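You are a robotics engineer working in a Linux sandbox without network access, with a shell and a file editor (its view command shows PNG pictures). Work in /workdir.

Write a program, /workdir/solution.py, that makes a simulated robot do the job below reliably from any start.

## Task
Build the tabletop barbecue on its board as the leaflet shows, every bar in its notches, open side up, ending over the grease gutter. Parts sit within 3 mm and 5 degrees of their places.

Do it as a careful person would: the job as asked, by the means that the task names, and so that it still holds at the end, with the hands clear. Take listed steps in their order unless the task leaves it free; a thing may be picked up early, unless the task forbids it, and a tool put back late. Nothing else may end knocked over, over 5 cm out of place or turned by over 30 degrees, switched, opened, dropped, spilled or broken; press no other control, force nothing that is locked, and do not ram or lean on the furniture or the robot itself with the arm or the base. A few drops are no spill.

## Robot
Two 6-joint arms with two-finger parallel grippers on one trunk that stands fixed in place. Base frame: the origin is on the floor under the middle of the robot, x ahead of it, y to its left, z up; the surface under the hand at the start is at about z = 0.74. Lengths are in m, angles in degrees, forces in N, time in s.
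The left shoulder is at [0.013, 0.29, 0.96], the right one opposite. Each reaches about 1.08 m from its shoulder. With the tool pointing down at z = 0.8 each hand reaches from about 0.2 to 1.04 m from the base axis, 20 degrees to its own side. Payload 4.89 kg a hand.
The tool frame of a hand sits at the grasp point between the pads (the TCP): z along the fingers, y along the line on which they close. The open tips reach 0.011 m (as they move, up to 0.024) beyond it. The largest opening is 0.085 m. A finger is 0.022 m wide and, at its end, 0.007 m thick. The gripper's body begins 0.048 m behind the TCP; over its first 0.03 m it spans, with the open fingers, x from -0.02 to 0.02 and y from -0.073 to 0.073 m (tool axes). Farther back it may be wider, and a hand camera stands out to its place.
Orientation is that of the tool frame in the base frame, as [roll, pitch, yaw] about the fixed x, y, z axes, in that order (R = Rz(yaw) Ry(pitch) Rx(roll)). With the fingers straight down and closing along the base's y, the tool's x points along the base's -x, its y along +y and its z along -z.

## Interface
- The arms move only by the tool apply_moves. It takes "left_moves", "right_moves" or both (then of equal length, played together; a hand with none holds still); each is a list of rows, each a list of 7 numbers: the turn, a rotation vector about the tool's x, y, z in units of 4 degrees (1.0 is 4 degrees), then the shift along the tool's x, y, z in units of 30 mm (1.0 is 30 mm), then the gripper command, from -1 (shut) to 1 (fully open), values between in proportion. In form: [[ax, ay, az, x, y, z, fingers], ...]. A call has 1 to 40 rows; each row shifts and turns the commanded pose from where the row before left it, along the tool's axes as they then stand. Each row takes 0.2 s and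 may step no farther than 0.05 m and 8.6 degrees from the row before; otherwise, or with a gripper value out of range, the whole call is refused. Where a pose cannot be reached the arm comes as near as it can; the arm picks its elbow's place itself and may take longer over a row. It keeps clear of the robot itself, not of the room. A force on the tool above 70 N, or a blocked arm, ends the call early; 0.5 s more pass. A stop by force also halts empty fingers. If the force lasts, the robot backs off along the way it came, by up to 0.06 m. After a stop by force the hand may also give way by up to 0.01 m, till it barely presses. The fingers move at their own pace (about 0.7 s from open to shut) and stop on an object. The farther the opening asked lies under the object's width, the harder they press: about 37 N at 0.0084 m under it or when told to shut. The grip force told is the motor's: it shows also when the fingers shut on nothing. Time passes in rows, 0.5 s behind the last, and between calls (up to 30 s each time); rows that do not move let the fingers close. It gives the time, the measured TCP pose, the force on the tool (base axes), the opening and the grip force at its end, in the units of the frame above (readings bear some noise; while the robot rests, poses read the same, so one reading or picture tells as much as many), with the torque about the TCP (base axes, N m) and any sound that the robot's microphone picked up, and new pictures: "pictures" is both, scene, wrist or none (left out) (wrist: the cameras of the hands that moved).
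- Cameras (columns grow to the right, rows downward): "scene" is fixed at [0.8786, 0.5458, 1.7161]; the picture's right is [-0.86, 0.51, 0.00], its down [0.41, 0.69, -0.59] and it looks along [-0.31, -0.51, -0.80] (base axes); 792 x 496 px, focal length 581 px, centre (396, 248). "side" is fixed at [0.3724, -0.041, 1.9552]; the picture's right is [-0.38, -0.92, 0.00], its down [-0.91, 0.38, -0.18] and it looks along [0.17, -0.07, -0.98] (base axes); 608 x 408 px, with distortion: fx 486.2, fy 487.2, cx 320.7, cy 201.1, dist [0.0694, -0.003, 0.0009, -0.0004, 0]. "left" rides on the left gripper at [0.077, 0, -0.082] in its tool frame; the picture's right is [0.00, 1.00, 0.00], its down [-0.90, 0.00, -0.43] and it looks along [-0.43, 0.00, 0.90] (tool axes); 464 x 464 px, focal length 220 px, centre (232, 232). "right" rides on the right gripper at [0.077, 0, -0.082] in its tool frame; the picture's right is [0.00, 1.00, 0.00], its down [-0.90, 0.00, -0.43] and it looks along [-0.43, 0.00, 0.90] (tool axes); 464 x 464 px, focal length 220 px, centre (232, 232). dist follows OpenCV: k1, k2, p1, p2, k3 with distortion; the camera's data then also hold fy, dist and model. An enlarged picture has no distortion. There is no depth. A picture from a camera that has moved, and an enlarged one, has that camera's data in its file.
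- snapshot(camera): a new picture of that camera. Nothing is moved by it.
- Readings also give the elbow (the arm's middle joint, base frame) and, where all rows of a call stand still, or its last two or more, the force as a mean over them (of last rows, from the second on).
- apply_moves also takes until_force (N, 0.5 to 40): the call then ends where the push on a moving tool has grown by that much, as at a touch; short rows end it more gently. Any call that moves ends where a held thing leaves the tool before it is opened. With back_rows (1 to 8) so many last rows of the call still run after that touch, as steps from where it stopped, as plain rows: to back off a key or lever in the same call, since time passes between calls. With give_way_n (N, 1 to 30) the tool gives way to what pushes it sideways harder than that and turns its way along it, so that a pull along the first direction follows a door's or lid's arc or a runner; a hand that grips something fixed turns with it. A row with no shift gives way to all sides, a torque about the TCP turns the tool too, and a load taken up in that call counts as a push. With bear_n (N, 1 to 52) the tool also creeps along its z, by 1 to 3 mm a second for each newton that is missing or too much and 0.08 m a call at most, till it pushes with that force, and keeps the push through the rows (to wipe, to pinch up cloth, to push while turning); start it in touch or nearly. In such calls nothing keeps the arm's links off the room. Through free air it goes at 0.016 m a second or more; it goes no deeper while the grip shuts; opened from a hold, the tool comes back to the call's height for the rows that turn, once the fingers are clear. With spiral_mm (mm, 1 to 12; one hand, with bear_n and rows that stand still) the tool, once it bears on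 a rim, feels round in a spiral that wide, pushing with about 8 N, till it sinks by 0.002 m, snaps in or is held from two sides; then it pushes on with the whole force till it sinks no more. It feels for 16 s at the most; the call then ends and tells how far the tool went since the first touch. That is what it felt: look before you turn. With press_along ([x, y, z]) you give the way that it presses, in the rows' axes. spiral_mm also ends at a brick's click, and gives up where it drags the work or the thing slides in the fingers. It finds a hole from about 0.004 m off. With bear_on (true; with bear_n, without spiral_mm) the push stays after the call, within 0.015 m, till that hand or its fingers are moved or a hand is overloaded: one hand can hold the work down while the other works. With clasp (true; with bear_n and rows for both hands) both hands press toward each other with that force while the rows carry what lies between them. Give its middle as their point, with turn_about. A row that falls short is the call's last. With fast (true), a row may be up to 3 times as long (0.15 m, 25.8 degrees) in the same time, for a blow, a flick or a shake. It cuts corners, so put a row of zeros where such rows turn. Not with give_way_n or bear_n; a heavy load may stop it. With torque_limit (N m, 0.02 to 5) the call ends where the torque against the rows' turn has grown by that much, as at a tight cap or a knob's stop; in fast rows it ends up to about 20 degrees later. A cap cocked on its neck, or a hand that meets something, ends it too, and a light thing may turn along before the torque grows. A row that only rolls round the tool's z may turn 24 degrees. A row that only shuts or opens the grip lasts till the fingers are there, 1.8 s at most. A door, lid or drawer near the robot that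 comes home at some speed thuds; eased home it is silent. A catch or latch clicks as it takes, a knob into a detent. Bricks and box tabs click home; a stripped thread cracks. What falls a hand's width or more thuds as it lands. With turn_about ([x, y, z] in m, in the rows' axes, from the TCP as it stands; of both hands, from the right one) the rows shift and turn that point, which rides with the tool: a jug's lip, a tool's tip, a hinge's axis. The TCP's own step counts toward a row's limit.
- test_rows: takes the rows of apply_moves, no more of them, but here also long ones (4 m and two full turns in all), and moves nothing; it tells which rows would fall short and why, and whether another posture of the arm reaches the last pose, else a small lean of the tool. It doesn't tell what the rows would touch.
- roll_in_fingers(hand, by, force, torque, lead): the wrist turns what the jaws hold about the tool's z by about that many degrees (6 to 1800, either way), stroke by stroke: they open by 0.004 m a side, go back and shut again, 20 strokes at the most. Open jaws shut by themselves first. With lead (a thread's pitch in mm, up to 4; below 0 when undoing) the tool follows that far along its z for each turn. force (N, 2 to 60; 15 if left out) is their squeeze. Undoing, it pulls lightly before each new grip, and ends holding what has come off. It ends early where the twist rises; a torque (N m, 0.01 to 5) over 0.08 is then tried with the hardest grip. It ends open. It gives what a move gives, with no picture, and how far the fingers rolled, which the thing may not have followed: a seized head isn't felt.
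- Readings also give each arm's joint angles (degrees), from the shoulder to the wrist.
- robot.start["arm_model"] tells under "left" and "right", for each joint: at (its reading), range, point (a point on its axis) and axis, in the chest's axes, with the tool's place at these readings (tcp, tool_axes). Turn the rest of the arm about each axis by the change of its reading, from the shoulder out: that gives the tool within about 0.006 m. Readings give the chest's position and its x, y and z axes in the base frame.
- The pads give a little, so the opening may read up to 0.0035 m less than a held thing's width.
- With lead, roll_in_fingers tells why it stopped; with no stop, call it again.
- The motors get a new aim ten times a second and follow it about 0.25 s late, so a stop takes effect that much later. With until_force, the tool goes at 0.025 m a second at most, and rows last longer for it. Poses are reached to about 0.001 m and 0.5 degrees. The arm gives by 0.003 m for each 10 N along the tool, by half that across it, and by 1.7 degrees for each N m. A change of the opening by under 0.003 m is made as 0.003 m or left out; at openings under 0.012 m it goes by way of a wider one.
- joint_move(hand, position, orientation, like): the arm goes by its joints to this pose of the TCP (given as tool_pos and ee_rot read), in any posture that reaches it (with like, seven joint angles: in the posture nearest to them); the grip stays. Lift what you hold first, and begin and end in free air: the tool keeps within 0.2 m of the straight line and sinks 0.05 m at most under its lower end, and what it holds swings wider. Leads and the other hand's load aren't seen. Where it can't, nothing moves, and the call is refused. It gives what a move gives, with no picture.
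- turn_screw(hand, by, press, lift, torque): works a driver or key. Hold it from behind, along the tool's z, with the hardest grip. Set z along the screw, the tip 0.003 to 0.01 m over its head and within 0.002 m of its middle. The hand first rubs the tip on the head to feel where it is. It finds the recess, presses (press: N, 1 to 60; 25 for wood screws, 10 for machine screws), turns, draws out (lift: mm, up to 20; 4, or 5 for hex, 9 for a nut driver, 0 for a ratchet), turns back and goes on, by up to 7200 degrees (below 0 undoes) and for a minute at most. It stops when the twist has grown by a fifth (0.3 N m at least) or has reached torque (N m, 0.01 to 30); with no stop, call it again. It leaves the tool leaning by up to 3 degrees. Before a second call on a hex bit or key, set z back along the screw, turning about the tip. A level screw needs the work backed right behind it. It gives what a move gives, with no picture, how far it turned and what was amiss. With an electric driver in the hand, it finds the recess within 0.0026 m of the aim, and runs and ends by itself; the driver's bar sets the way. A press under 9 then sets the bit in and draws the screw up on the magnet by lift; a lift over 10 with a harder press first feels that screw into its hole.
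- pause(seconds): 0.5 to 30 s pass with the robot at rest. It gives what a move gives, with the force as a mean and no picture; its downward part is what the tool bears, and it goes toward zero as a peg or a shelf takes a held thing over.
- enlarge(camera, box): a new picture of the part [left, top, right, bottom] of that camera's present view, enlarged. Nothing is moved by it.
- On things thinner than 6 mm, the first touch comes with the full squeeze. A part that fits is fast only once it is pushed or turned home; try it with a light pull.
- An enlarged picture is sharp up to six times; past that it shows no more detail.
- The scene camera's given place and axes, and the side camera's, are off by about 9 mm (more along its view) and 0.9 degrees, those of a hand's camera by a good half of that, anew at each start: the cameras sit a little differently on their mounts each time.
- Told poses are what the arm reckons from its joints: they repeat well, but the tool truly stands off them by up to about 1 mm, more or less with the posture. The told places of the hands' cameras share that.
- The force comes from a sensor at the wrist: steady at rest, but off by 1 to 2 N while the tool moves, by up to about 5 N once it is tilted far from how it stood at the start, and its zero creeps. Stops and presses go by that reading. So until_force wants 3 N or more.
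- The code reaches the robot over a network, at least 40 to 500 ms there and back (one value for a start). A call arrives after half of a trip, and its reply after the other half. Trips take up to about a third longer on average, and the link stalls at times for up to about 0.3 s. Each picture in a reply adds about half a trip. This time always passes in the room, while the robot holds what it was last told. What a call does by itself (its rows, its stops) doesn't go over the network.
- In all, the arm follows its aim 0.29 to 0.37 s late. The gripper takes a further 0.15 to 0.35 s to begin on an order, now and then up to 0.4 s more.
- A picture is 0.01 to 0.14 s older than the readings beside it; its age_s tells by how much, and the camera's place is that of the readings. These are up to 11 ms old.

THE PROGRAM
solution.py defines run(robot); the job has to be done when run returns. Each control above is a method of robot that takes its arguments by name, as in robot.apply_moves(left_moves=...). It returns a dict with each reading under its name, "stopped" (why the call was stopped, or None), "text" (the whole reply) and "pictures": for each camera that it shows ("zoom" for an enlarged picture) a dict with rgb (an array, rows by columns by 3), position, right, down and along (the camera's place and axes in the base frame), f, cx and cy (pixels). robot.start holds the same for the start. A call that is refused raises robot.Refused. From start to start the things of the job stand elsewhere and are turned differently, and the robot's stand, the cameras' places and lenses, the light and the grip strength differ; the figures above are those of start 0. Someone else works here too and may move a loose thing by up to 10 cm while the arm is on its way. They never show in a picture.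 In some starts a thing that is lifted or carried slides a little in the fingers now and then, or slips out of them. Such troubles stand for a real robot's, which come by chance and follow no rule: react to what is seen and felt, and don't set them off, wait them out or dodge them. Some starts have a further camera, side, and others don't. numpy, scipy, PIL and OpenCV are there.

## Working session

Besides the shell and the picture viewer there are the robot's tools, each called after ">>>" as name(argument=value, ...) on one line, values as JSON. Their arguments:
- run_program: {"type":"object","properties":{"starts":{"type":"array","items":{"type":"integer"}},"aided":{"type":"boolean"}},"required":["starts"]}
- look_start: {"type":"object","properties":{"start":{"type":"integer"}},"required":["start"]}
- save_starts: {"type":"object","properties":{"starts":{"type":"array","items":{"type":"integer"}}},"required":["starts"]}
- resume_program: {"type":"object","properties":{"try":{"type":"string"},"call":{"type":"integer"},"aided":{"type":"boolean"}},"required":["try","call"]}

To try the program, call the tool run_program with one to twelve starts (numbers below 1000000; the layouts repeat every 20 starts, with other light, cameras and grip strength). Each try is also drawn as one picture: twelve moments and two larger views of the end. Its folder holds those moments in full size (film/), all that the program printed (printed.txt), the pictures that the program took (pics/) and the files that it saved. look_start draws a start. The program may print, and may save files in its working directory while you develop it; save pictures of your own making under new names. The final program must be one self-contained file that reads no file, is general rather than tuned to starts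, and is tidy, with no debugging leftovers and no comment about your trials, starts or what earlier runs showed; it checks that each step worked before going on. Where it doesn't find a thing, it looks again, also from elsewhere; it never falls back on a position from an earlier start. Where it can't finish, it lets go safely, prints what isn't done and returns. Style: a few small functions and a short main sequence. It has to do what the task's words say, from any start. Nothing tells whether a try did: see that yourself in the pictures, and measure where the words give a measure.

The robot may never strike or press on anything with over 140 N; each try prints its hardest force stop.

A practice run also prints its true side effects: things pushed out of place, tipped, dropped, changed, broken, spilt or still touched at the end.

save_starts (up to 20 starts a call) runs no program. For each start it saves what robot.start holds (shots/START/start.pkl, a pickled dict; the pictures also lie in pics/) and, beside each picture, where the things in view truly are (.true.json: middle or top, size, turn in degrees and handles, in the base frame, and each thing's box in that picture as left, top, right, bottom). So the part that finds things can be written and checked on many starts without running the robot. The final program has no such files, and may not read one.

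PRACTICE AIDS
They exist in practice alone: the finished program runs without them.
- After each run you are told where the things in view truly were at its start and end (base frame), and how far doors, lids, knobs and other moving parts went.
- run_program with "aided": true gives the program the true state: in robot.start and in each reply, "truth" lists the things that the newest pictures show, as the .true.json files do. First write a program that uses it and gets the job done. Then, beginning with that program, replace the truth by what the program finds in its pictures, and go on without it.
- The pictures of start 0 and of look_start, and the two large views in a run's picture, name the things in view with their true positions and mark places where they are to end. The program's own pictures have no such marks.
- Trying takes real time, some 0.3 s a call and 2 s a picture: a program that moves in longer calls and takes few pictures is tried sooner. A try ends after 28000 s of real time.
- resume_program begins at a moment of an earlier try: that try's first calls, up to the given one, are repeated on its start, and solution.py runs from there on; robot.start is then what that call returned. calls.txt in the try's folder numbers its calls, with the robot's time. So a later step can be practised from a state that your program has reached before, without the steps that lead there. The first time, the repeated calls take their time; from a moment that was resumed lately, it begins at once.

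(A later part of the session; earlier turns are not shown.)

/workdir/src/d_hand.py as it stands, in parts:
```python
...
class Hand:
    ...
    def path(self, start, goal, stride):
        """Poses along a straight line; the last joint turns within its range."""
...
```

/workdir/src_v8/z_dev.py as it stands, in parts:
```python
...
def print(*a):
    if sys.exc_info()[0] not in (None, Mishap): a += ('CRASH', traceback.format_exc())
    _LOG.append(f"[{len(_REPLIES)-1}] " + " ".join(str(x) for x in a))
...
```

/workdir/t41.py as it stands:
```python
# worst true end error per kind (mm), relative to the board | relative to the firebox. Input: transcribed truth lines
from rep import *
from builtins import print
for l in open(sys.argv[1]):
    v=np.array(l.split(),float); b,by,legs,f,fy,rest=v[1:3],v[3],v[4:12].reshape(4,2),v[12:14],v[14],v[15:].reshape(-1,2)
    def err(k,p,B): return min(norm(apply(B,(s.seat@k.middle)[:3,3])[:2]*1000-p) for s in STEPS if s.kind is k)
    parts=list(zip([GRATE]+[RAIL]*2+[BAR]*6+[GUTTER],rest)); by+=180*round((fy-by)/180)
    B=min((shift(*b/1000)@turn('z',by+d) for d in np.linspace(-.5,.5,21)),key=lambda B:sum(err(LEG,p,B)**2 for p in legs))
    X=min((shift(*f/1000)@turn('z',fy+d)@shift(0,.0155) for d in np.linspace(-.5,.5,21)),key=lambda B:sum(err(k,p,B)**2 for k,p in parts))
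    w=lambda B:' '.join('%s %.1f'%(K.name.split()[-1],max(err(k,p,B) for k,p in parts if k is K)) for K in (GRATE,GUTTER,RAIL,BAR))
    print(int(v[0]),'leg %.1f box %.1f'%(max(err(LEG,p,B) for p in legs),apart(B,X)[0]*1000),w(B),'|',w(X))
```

View /workdir/v/ends.png

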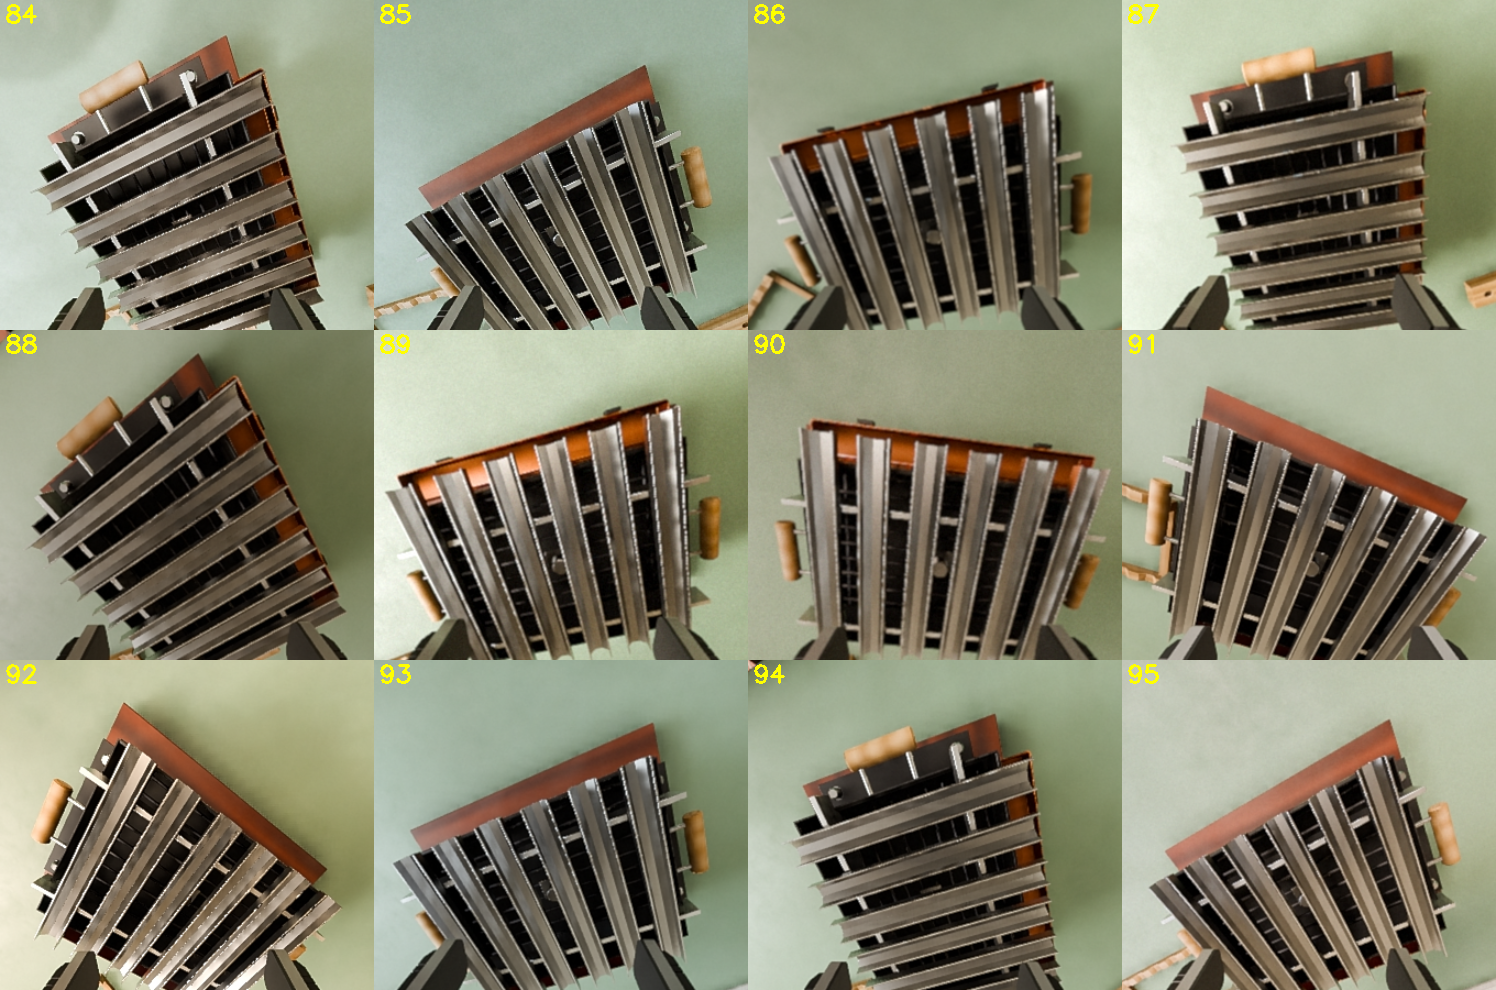

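```bash
cd /workdir
sed -n 26,30p runs/019_start95/calls.txt | cut -c1-200; python3 - <<'EOF'
import cv2,glob,os,numpy as np
fs=[f for f in sorted(glob.glob('/workdir/runs/019_start95/pics/*.png')) if 'zoom' not in f and not os.path.basename(f).startswith('000')]
print(len(fs))
ims=[]
for f in fs[22:78]:
    im=cv2.resize(cv2.imread(f)[40:340,82:382],(180,180),interpolation=cv2.INTER_AREA); cv2.putText(im,os.path.basename(f)[:5],(3,14),0,.5,(0,255,255),2); ims.append(im)
cv2.imwrite('/workdir/v/s95.png',np.vstack([np.hstack(ims[i:i+8]) for i in range(0,56,8)]))
EOF
```

```text
26 126.0 s apply_moves
27 130.2 s apply_moves
28 132.7 s apply_moves
29 136.8 s apply_moves
30 138.4 s apply_moves
150
```

View /workdir/v/s95.png

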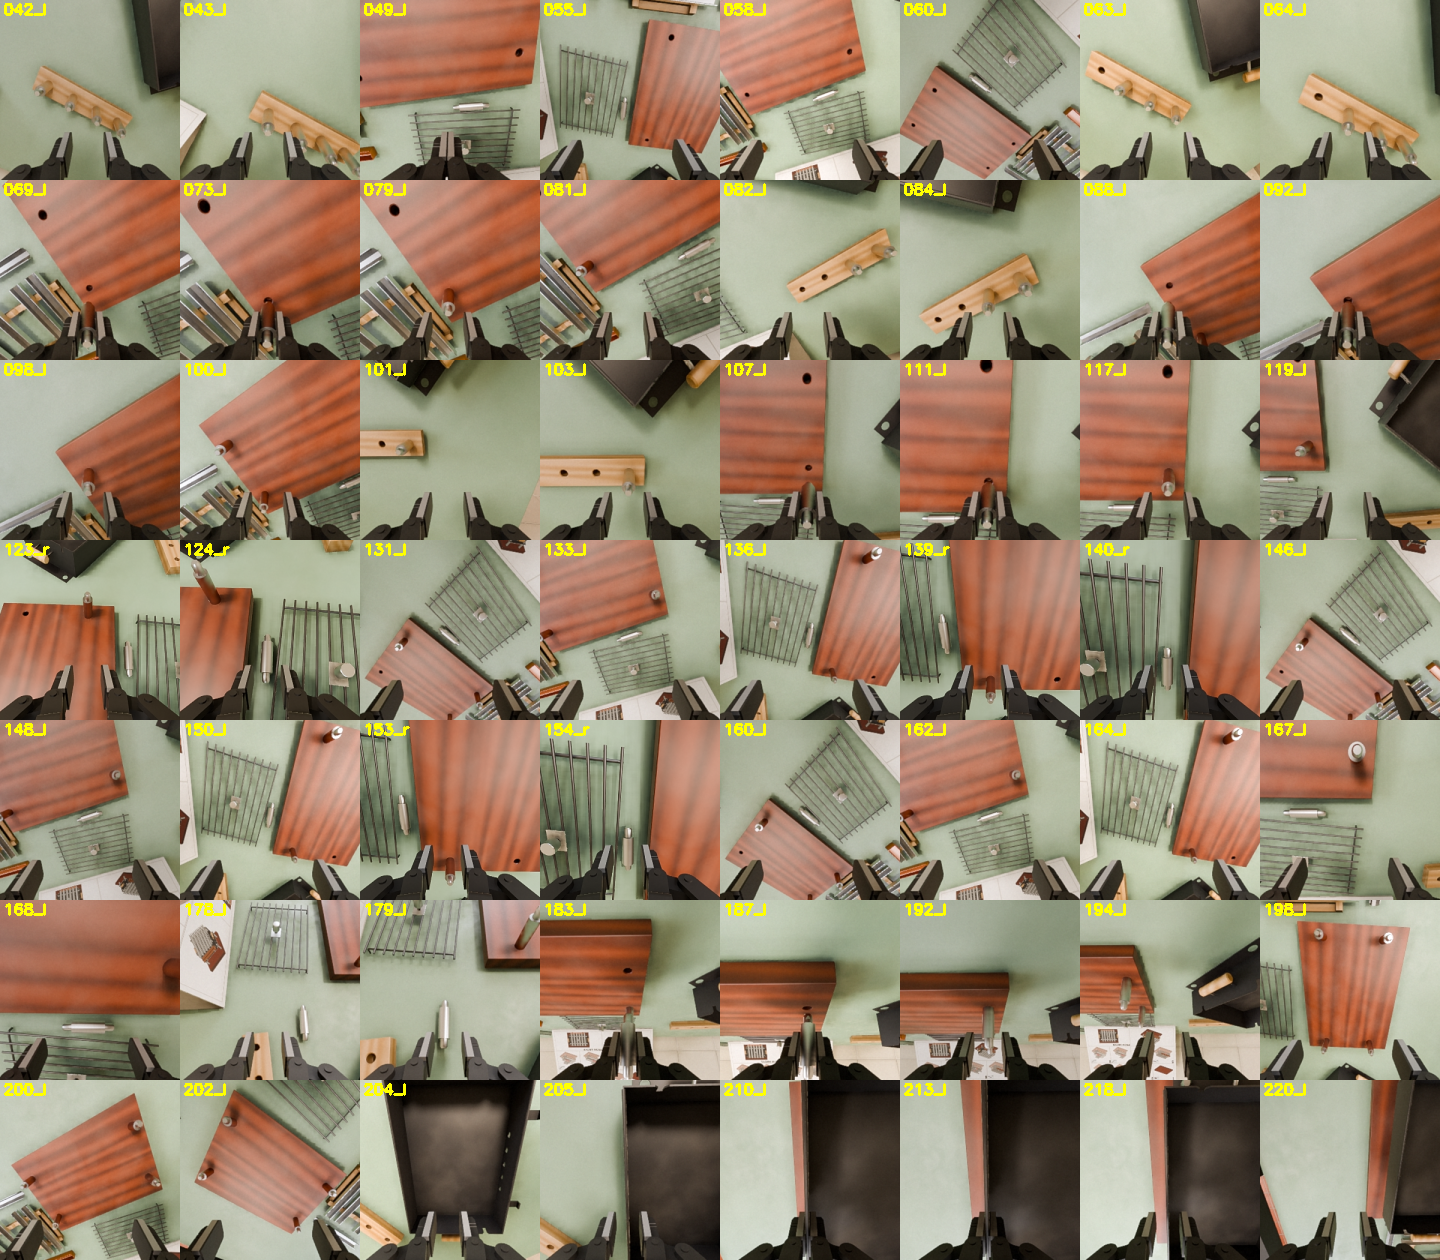

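```bash
cd /workdir && cmp solution.py runs/019_start95/solution.py && echo "same file"
```

```text
same file
```

>>> run_program(starts=[96,97,98,99,100,101,102,103])

```text
start 96: the program ran to its end; ended at 1089 s after 373 calls; force stops 0; side effects: none; picture: runs/020_start96/film.png
truly, at the start (base frame, m): grill board middle [0.545, 0.068, 0.752], turned -169.0 degrees; grill leg middle [0.768, 0.526, 0.781], turned -85.0 degrees; grill leg middle [0.773, 0.478, 0.781], turned -85.0 degrees; grill leg middle [0.777, 0.431, 0.781], turned -85.0 degrees; grill leg middle [0.781, 0.383, 0.781], turned -85.0 degrees; black firebox middle [0.523, 0.383, 0.769], turned -97.0 degrees; coal grate middle [0.816, 0.089, 0.759], turned -92.0 degrees; notched rail middle [0.548, -0.391, 0.769], turned -4.0 degrees; notched rail middle [0.545, -0.435, 0.769], turned -4.0 degrees; grill bar middle [0.704, -0.12, 0.76], turned -92.0 degrees; grill bar middle [0.703, -0.156, 0.76], turned -92.0 degrees; grill bar middle [0.702, -0.192, 0.76], turned -92.0 degrees; grill bar middle [0.7, -0.228, 0.76], turned -92.0 degrees; grill bar middle [0.699, -0.264, 0.76], turned -92.0 degrees; grill bar middle [0.698, -0.3, 0.76], turned -92.0 degrees; copper grease gutter middle [0.979, -0.243, 0.75], turned 60.0 degrees
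truly, at the end (base frame, m): grill board middle [0.545, 0.068, 0.752], turned -169.0 degrees; grill leg middle [0.656, 0.151, 0.785], turned -108.0 degrees; grill leg middle [0.68, 0.034, 0.785], turned -78.0 degrees; grill leg middle [0.409, 0.102, 0.785], turned -139.0 degrees; grill leg middle [0.432, -0.015, 0.785], turned -169.0 degrees; black firebox middle [0.541, 0.082, 0.835], turned -169.0 degrees; coal grate middle [0.544, 0.068, 0.829], turned -169.0 degrees; notched rail middle [0.534, 0.118, 0.857], turned 12.0 degrees; notched rail middle [0.554, 0.016, 0.861], turned 12.0 degrees; grill bar middle [0.63, 0.093, 0.877], turned 12.0 degrees; grill bar middle [0.595, 0.085, 0.877], turned 12.0 degrees; grill bar middle [0.56, 0.079, 0.877], turned 12.0 degrees; grill bar middle [0.525, 0.072, 0.877], turned 12.0 degrees; grill bar middle [0.489, 0.065, 0.877], turned 12.0 degrees; grill bar middle [0.454, 0.058, 0.877], turned 12.0 degrees; copper grease gutter middle [0.525, 0.162, 0.842], turned 12.0 degrees
Trouble: the firebox is not where it was
Trouble: the grease gutter does not go in
The barbecue is built.

start 97: the program ran to its end; ended at 897 s after 298 calls; force stops 0; side effects: none; picture: runs/020_start97/film.png
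truly, at the start (base frame, m): grill board middle [0.558, 0.186, 0.752], turned 92.0 degrees; grill leg middle [0.814, 0.608, 0.781], turned -92.0 degrees; grill leg middle [0.813, 0.56, 0.781], turned -92.0 degrees; grill leg middle [0.811, 0.512, 0.781], turned -92.0 degrees; grill leg middle [0.81, 0.464, 0.781], turned -92.0 degrees; black firebox middle [0.589, 0.528, 0.769], turned -100.0 degrees; coal grate middle [0.769, 0.122, 0.759], turned -88.0 degrees; notched rail middle [0.583, -0.313, 0.769], turned -5.0 degrees; notched rail middle [0.58, -0.357, 0.769], turned -5.0 degrees; grill bar middle [0.909, -0.093, 0.748], turned 87.0 degrees; grill bar middle [0.695, -0.096, 0.76], turned -90.0 degrees; grill bar middle [0.758, -0.015, 0.748], turned -87.0 degrees; grill bar middle [0.695, -0.42, 0.748], turned -90.0 degrees; grill bar middle [0.695, -0.204, 0.76], turned -90.0 degrees; grill bar middle [0.517, -0.051, 0.748], turned 87.0 degrees; copper grease gutter middle [0.919, -0.22, 0.75], turned 28.0 degrees
truly, at the end (base frame, m): grill board middle [0.558, 0.186, 0.752], turned 92.0 degrees; grill leg middle [0.494, 0.31, 0.785], turned -118.0 degrees; grill leg middle [0.614, 0.314, 0.785], turned -118.0 degrees; grill leg middle [0.501, 0.059, 0.785], turned -149.0 degrees; grill leg middle [0.621, 0.062, 0.785], turned -179.0 degrees; black firebox middle [0.543, 0.186, 0.835], turned -88.0 degrees; coal grate middle [0.558, 0.186, 0.829], turned -88.0 degrees; notched rail middle [0.506, 0.185, 0.857], turned 92.0 degrees; notched rail middle [0.611, 0.187, 0.861], turned 92.0 degrees; grill bar middle [0.552, 0.132, 0.877], turned 92.0 degrees; grill bar middle [0.55, 0.204, 0.877], turned -89.0 degrees; grill bar middle [0.548,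 0.24, 0.877], turned -88.0 degrees; grill bar middle [0.553, 0.095, 0.877], turned -89.0 degrees; grill bar middle [0.551, 0.168, 0.877], turned -88.0 degrees; grill bar middle [0.546, 0.276, 0.877], turned 92.0 degrees; copper grease gutter middle [0.462, 0.184, 0.842], turned 92.0 degrees
The barbecue is built.

start 98: the program ran to its end; ended at 1030 s after 296 calls; force stops 0; side effects: none; picture: runs/020_start98/film.png
truly, at the start (base frame, m): grill board middle [0.584, -0.009, 0.752], turned -95.0 degrees; grill leg middle [0.781, 0.375, 0.781], turned -80.0 degrees; grill leg middle [0.789, 0.328, 0.781], turned -80.0 degrees; grill leg middle [0.797, 0.28, 0.781], turned -80.0 degrees; grill leg middle [0.805, 0.233, 0.781], turned -80.0 degrees; black firebox middle [0.595, 0.36, 0.769], turned -107.0 degrees; coal grate middle [0.816, 0.024, 0.759], turned -85.0 degrees; notched rail middle [0.675, -0.514, 0.769], turned -7.0 degrees; notched rail middle [0.67, -0.558, 0.769], turned -7.0 degrees; grill bar middle [0.705, -0.214, 0.76], turned -93.0 degrees; grill bar middle [0.703, -0.25, 0.76], turned -93.0 degrees; grill bar middle [0.7, -0.286, 0.76], turned -93.0 degrees; grill bar middle [0.698, -0.322, 0.76], turned -93.0 degrees; grill bar middle [0.696, -0.358, 0.76], turned -93.0 degrees; grill bar middle [0.694, -0.394, 0.76], turned -93.0 degrees; copper grease gutter middle [0.856, -0.364, 0.75], turned 104.0 degrees
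truly, at the end (base frame, m): grill board middle [0.584, -0.009, 0.752], turned -95.0 degrees; grill leg middle [0.535, 0.122, 0.785], turned -95.0 degrees; grill leg middle [0.655, 0.112, 0.785], turned -65.0 degrees; grill leg middle [0.513, -0.129, 0.785], turned -94.0 degrees; grill leg middle [0.634, -0.139, 0.785], turned -155.0 degrees; black firebox middle [0.6, -0.011, 0.835], turned 85.0 degrees; coal grate middle [0.584, -0.009, 0.829], turned -95.0 degrees; notched rail middle [0.636, -0.015, 0.857], turned 85.0 degrees; notched rail middle [0.532, -0.005, 0.861], turned 85.0 degrees; grill bar middle [0.584, -0.101, 0.877], turned -95.0 degrees; grill bar middle [0.587, -0.065, 0.877], turned -95.0 degrees; grill bar middle [0.591, -0.028, 0.877], turned -95.0 degrees; grill bar middle [0.594, 0.007, 0.877], turned -95.0 degrees; grill bar middle [0.597, 0.043, 0.877], turned -95.0 degrees; grill bar middle [0.6, 0.079, 0.877], turned -95.0 degrees; copper grease gutter middle [0.68, -0.018, 0.842], turned -95.0 degrees
The barbecue is built.

start 99: the program ran to its end; ended at 887 s after 294 calls; force stops 0; side effects: none; picture: runs/020_start99/film.png
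truly, at the start (base frame, m): grill board middle [0.597, 0.033, 0.752], turned 4.0 degrees; grill leg middle [0.878, 0.336, 0.781], turned -83.0 degrees; grill leg middle [0.884, 0.288, 0.781], turned -83.0 degrees; grill leg middle [0.889, 0.24, 0.781], turned -83.0 degrees; grill leg middle [0.895, 0.193, 0.781], turned -83.0 degrees; black firebox middle [0.655, 0.386, 0.769], turned -151.0 degrees; coal grate middle [0.862, -0.04, 0.759], turned -90.0 degrees; notched rail middle [0.712, -0.481, 0.769], turned 2.0 degrees; notched rail middle [0.714, -0.525, 0.769], turned 2.0 degrees; grill bar middle [0.645, -0.164, 0.76], turned -78.0 degrees; grill bar middle [0.652, -0.199, 0.76], turned -78.0 degrees; grill bar middle [0.66, -0.234, 0.76], turned -78.0 degrees; grill bar middle [0.667, -0.27, 0.76], turned -78.0 degrees; grill bar middle [0.96, -0.361, 0.748], turned -16.0 degrees; grill bar middle [0.682, -0.34, 0.76], turned -78.0 degrees; copper grease gutter middle [0.846, -0.305, 0.75], turned -65.0 degrees
truly, at the end (base frame, m): grill board middle [0.597, 0.033, 0.752], turned 4.0 degrees; grill leg middle [0.718, 0.103, 0.785], turned -116.0 degrees; grill leg middle [0.727, -0.017, 0.785], turned -85.0 degrees; grill leg middle [0.467, 0.084, 0.785], turned -85.0 degrees; grill leg middle [0.477, -0.036, 0.785], turned -85.0 degrees; black firebox middle [0.596, 0.048, 0.835], turned -176.0 degrees; coal grate middle [0.597, 0.033, 0.829], turned 4.0 degrees; notched rail middle [0.593, 0.085, 0.857], turned 4.0 degrees; notched rail middle [0.6, -0.019, 0.861], turned 4.0 degrees; grill bar middle [0.686, 0.047, 0.877], turned 4.0 degrees; grill bar middle [0.65, 0.045, 0.877], turned 4.0 degrees; grill bar middle [0.614, 0.042, 0.877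], turned 4.0 degrees; grill bar middle [0.578, 0.04, 0.877], turned 4.0 degrees; grill bar middle [0.506, 0.034, 0.877], turned 4.0 degrees; grill bar middle [0.542, 0.037, 0.877], turned 4.0 degrees; copper grease gutter middle [0.589, 0.129, 0.842], turned 4.0 degrees
The barbecue is built.

start 100: the program ran to its end; ended at 1009 s after 335 calls; force stops 0; side effects: none; picture: runs/020_start100/film.png
truly, at the start (base frame, m): grill board middle [0.499, -0.048, 0.752], turned -82.0 degrees; grill leg middle [0.748, 0.29, 0.781], turned -73.0 degrees; grill leg middle [0.762, 0.244, 0.781], turned -73.0 degrees; grill leg middle [0.776, 0.198, 0.781], turned -73.0 degrees; grill leg middle [0.79, 0.152, 0.781], turned -73.0 degrees; black firebox middle [0.529, 0.32, 0.769], turned -70.0 degrees; coal grate middle [0.761, -0.03, 0.759], turned -95.0 degrees; notched rail middle [0.621, -0.547, 0.769], turned -25.0 degrees; notched rail middle [0.602, -0.587, 0.769], turned -25.0 degrees; grill bar middle [0.625, -0.271, 0.76], turned -92.0 degrees; grill bar middle [0.624, -0.307, 0.76], turned -92.0 degrees; grill bar middle [0.623, -0.343, 0.76], turned -92.0 degrees; grill bar middle [0.622, -0.379, 0.76], turned -92.0 degrees; grill bar middle [0.621, -0.415, 0.76], turned -92.0 degrees; grill bar middle [0.62, -0.451, 0.76], turned -92.0 degrees; copper grease gutter middle [0.827, -0.418, 0.75], turned 126.0 degrees
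truly, at the end (base frame, m): grill board middle [0.499, -0.048, 0.752], turned -82.0 degrees; grill leg middle [0.422, 0.068, 0.785], turned -81.0 degrees; grill leg middle [0.541, 0.085, 0.785], turned -81.0 degrees; grill leg middle [0.457, -0.182, 0.785], turned -111.0 degrees; grill leg middle [0.576, -0.165, 0.785], turned -112.0 degrees; black firebox middle [0.484, -0.05, 0.835], turned -82.0 degrees; coal grate middle [0.499, -0.048, 0.829], turned -83.0 degrees; notched rail middle [0.448, -0.055, 0.857], turned 98.0 degrees; notched rail middle [0.551, -0.041, 0.861], turned 98.0 degrees; grill bar middle [0.479, 0.041, 0.877], turned -82.0 degrees; grill bar middle [0.483, 0.005, 0.877], turned -82.0 degrees; grill bar middle [0.488, -0.031, 0.877], turned -82.0 degrees; grill bar middle [0.493, -0.067, 0.877], turned -82.0 degrees; grill bar middle [0.498, -0.102, 0.877], turned -82.0 degrees; grill bar middle [0.503, -0.138, 0.877], turned -82.0 degrees; copper grease gutter middle [0.404, -0.061, 0.842], turned -83.0 degrees
Trouble: the grease gutter does not sit in its place
The barbecue is built.

start 101: the program ran to its end; ended at 921 s after 295 calls; force stops 0; side effects: none; picture: runs/020_start101/film.png
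truly, at the start (base frame, m): grill board middle [0.521, 0.014, 0.752], turned -92.0 degrees; grill leg middle [0.875, 0.383, 0.781], turned -119.0 degrees; grill leg middle [0.852, 0.341, 0.781], turned -119.0 degrees; grill leg middle [0.828, 0.299, 0.781], turned -119.0 degrees; grill leg middle [0.805, 0.257, 0.781], turned -119.0 degrees; black firebox middle [0.464, 0.331, 0.769], turned -168.0 degrees; coal grate middle [0.743, 0.093, 0.759], turned -94.0 degrees; notched rail middle [0.601, -0.464, 0.769], turned 7.0 degrees; notched rail middle [0.607, -0.507, 0.769], turned 7.0 degrees; grill bar middle [0.725, -0.208, 0.759], turned -89.0 degrees; grill bar middle [0.645, -0.246, 0.76], turned -90.0 degrees; grill bar middle [0.491, -0.281, 0.748], turned 18.0 degrees; grill bar middle [0.645, -0.318, 0.76], turned -90.0 degrees; grill bar middle [0.619, -0.594, 0.748], turned -104.0 degrees; grill bar middle [0.645, -0.39, 0.76], turned -90.0 degrees; copper grease gutter middle [0.814, -0.397, 0.75], turned 100.0 degrees
truly, at the end (base frame, m): grill board middle [0.521, 0.014, 0.752], turned -92.0 degrees; grill leg middle [0.465, 0.142, 0.785], turned -153.0 degrees; grill leg middle [0.585, 0.138, 0.785], turned -122.0 degrees; grill leg middle [0.457, -0.109, 0.785], turned -152.0 degrees; grill leg middle [0.577, -0.114, 0.785], turned -152.0 degrees; black firebox middle [0.537, 0.013, 0.835], turned 88.0 degrees; coal grate middle [0.521, 0.014, 0.829], turned -92.0 degrees; notched rail middle [0.573, 0.012, 0.857], turned 88.0 degrees; notched rail middle [0.469, 0.015, 0.861], turned 88.0 degrees; grill bar middle [0.528, -0.005, 0.877], turned -92.0 degrees; grill bar middle [0.526, -0.077, 0.877], turned -92.0 degrees; grill bar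 middle [0.527, -0.041, 0.877], turned 88.0 degrees; grill bar middle [0.529, 0.031, 0.877], turned -92.0 degrees; grill bar middle [0.532, 0.104, 0.877], turned -92.0 degrees; grill bar middle [0.531, 0.068, 0.877], turned -92.0 degrees; copper grease gutter middle [0.618, 0.01, 0.842], turned -92.0 degrees
The barbecue is built.

start 102: the program ran to its end; ended at 940 s after 309 calls; force stops 0; side effects: none; picture: runs/020_start102/film.png
truly, at the start (base frame, m): grill board middle [0.558, 0.009, 0.752], turned -89.0 degrees; grill leg middle [0.795, 0.344, 0.781], turned -106.0 degrees; grill leg middle [0.781, 0.298, 0.781], turned -106.0 degrees; grill leg middle [0.768, 0.252, 0.781], turned -106.0 degrees; grill leg middle [0.754, 0.206, 0.781], turned -106.0 degrees; black firebox middle [0.529, 0.347, 0.769], turned -97.0 degrees; coal grate middle [0.765, 0.0, 0.759], turned -90.0 degrees; notched rail middle [0.691, -0.463, 0.769], turned -1.0 degrees; notched rail middle [0.69, -0.507, 0.769], turned -1.0 degrees; grill bar middle [0.604, -0.203, 0.76], turned -99.0 degrees; grill bar middle [0.598, -0.238, 0.76], turned -99.0 degrees; grill bar middle [0.593, -0.274, 0.76], turned -99.0 degrees; grill bar middle [0.588, -0.309, 0.76], turned -99.0 degrees; grill bar middle [0.582, -0.345, 0.76], turned -99.0 degrees; grill bar middle [0.627, -0.593, 0.748], turned -63.0 degrees; copper grease gutter middle [0.841, -0.268, 0.75], turned 21.0 degrees
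truly, at the end (base frame, m): grill board middle [0.558, 0.009, 0.752], turned -89.0 degrees; grill leg middle [0.496, 0.134, 0.785], turned -153.0 degrees; grill leg middle [0.616, 0.136, 0.785], turned -149.0 degrees; grill leg middle [0.501, -0.118, 0.785], turned -149.0 degrees; grill leg middle [0.621, -0.115, 0.785], turned -88.0 degrees; black firebox middle [0.574, 0.009, 0.835], turned 91.0 degrees; coal grate middle [0.557, 0.008, 0.829], turned -89.0 degrees; notched rail middle [0.61, 0.009, 0.857], turned 91.0 degrees; notched rail middle [0.506, 0.008, 0.861], turned 91.0 degrees; grill bar middle [0.568, -0.081, 0.877], turned -89.0 degrees; grill bar middle [0.567, -0.045, 0.877], turned -89.0 degrees; grill bar middle [0.567, -0.009, 0.877], turned -89.0 degrees; grill bar middle [0.566, 0.027, 0.877], turned -89.0 degrees; grill bar middle [0.565, 0.063, 0.877], turned -89.0 degrees; grill bar middle [0.565, 0.099, 0.877], turned -89.0 degrees; copper grease gutter middle [0.654, 0.01, 0.842], turned 91.0 degrees
Trouble: the coal grate is not where it was
The barbecue is built.

start 103: the program ran to its end; ended at 944 s after 298 calls; force stops 0; side effects: none; picture: runs/020_start103/film.png
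truly, at the start (base frame, m): grill board middle [0.641, -0.11, 0.752], turned -99.0 degrees; grill leg middle [0.832, 0.281, 0.781], turned -72.0 degrees; grill leg middle [0.846, 0.236, 0.781], turned -72.0 degrees; grill leg middle [0.861, 0.19, 0.781], turned -72.0 degrees; grill leg middle [0.876, 0.144, 0.781], turned -72.0 degrees; black firebox middle [0.613, 0.238, 0.769], turned -175.0 degrees; coal grate middle [0.865, -0.1, 0.759], turned -90.0 degrees; notched rail middle [0.701, -0.592, 0.769], turned 30.0 degrees; notched rail middle [0.723, -0.63, 0.769], turned 30.0 degrees; grill bar middle [0.727, -0.311, 0.76], turned -89.0 degrees; grill bar middle [0.728, -0.347, 0.76], turned -89.0 degrees; grill bar middle [0.728, -0.383, 0.76], turned -89.0 degrees; grill bar middle [0.728, -0.419, 0.76], turned -89.0 degrees; grill bar middle [0.729, -0.455, 0.76], turned -89.0 degrees; grill bar middle [0.729, -0.491, 0.76], turned -89.0 degrees; copper grease gutter middle [0.885, -0.431, 0.75], turned -73.0 degrees
truly, at the end (base frame, m): grill board middle [0.641, -0.11, 0.752], turned -99.0 degrees; grill leg middle [0.602, 0.024, 0.785], turned -98.0 degrees; grill leg middle [0.72, 0.005, 0.785], turned -69.0 degrees; grill leg middle [0.562, -0.225, 0.785], turned -99.0 degrees; grill leg middle [0.68, -0.244, 0.785], turned -99.0 degrees; black firebox middle [0.657, -0.112, 0.835], turned 81.0 degrees; coal grate middle [0.641, -0.11, 0.829], turned -99.0 degrees; notched rail middle [0.693, -0.118, 0.857], turned 81.0 degrees; notched rail middle [0.59, -0.101, 0.861], turned 81.0 degrees; grill bar middle [0.635, -0.2, 0.877], turned -99.0 degrees; grill bar middle [0.64, -0.164, 0.877], turned -99.0 degrees; grill bar middle [0.646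, -0.128, 0.877], turned -99.0 degrees; grill bar middle [0.652, -0.094, 0.877], turned -99.0 degrees; grill bar middle [0.658, -0.058, 0.877], turned -99.0 degrees; grill bar middle [0.664, -0.022, 0.877], turned -99.0 degrees; copper grease gutter middle [0.736, -0.124, 0.842], turned 81.0 degrees
The barbecue is built.
```

```bash
cd /workdir && cat > end020.txt <<'EOF'
96 545 68 -169 656 151 680 34 409 102 432 -15 541 82 -169 544 68 534 118 554 16 630 93 595 85 560 79 525 72 489 65 454 58 525 162
97 558 186 92 494 310 614 314 501 59 621 62 543 186 -88 558 186 506 185 611 187 552 132 550 204 548 240 553 95 551 168 546 276 462 184
98 584 -9 -95 535 122 655 112 513 -129 634 -139 600 -11 85 584 -9 636 -15 532 -5 584 -101 587 -65 591 -28 594 7 597 43 600 79 680 -18
99 597 33 4 718 103 727 -17 467 84 477 -36 596 48 -176 597 33 593 85 600 -19 686 47 650 45 614 42 578 40 506 34 542 37 589 129
100 499 -48 -82 422 68 541 85 457 -182 576 -165 484 -50 -82 499 -48 448 -55 551 -41 479 41 483 5 488 -31 493 -67 498 -102 503 -138 404 -61
101 521 14 -92 465 142 585 138 457 -109 577 -114 537 13 88 521 14 573 12 469 15 528 -5 526 -77 527 -41 529 31 532 104 531 68 618 10
102 558 9 -89 496 134 616 136 501 -118 621 -115 574 9 91 557 8 610 9 506 8 568 -81 567 -45 567 -9 566 27 565 63 565 99 654 10
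103 641 -110 -99 602 24 720 5 562 -225 680 -244 657 -112 81 641 -110 693 -118 590 -101 635 -200 640 -164 646 -128 652 -94 658 -58 664 -22 736 -124
EOF
python3 t41.py end020.txt; python3 - <<'EOF'
import cv2,glob,numpy as np
ims=[]
for s in range(96,104):
    f=sorted(glob.glob(f'/workdir/runs/020_start{s}/pics/*.png'))[-2]; im=cv2.resize(cv2.imread(f)[10:310,62:402],(272,240),interpolation=cv2.INTER_AREA); cv2.putText(im,str(s),(5,22),0,.7,(0,255,255),2); ims.append(im)
cv2.imwrite('/workdir/v/ends2.png',np.vstack([np.hstack(ims[:4]),np.hstack(ims[4:])]))
EOF
cmp solution.py runs/020_start103/solution.py && echo "same file"
```

```text
96 leg 1.2 box 1.6 grate 1.0 gutter 1.3 rail 1.5 bar 2.1 | grate 1.2 gutter 0.6 rail 0.2 bar 1.0
97 leg 0.8 box 0.7 grate 0.0 gutter 0.8 rail 1.1 bar 1.3 | grate 0.7 gutter 0.5 rail 1.2 bar 1.4
98 leg 1.1 box 0.8 grate 0.0 gutter 0.9 rail 1.6 bar 1.7 | grate 0.8 gutter 0.7 rail 0.8 bar 1.3
99 leg 1.2 box 0.5 grate 0.0 gutter 0.7 rail 1.0 bar 1.1 | grate 0.5 gutter 1.2 rail 0.9 bar 0.8
100 leg 0.9 box 0.4 grate 0.0 gutter 0.7 rail 0.6 bar 1.2 | grate 0.4 gutter 0.3 rail 0.2 bar 1.0
101 leg 1.0 box 0.7 grate 0.0 gutter 1.0 rail 0.7 bar 1.1 | grate 0.7 gutter 0.2 rail 0.6 bar 1.4
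102 leg 0.9 box 0.6 grate 1.4 gutter 1.1 rail 1.0 bar 0.6 | grate 1.7 gutter 1.0 rail 0.8 bar 0.9
103 leg 0.3 box 0.8 grate 0.0 gutter 1.4 rail 0.8 bar 1.1 | grate 0.8 gutter 1.3 rail 0.4 bar 1.2
same file
```

View /workdir/v/ends2.png

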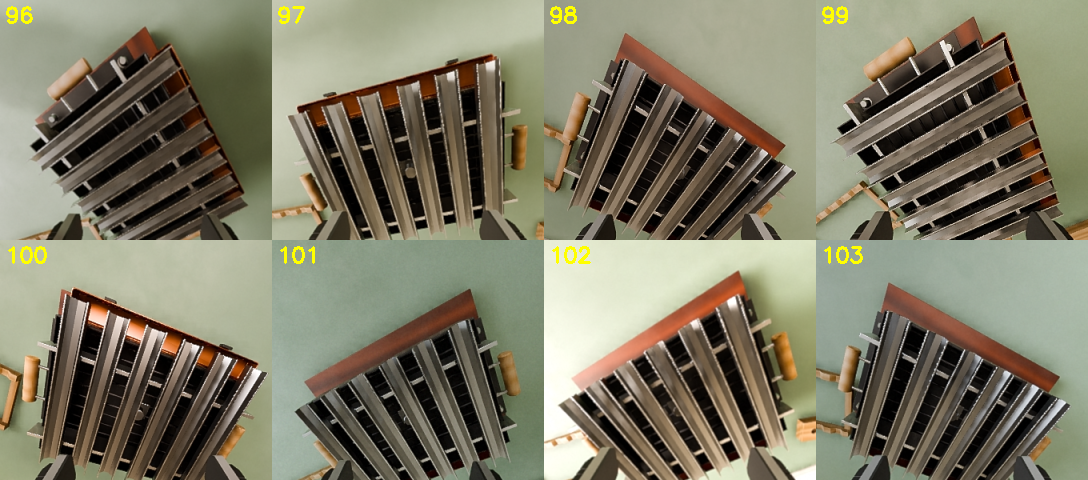

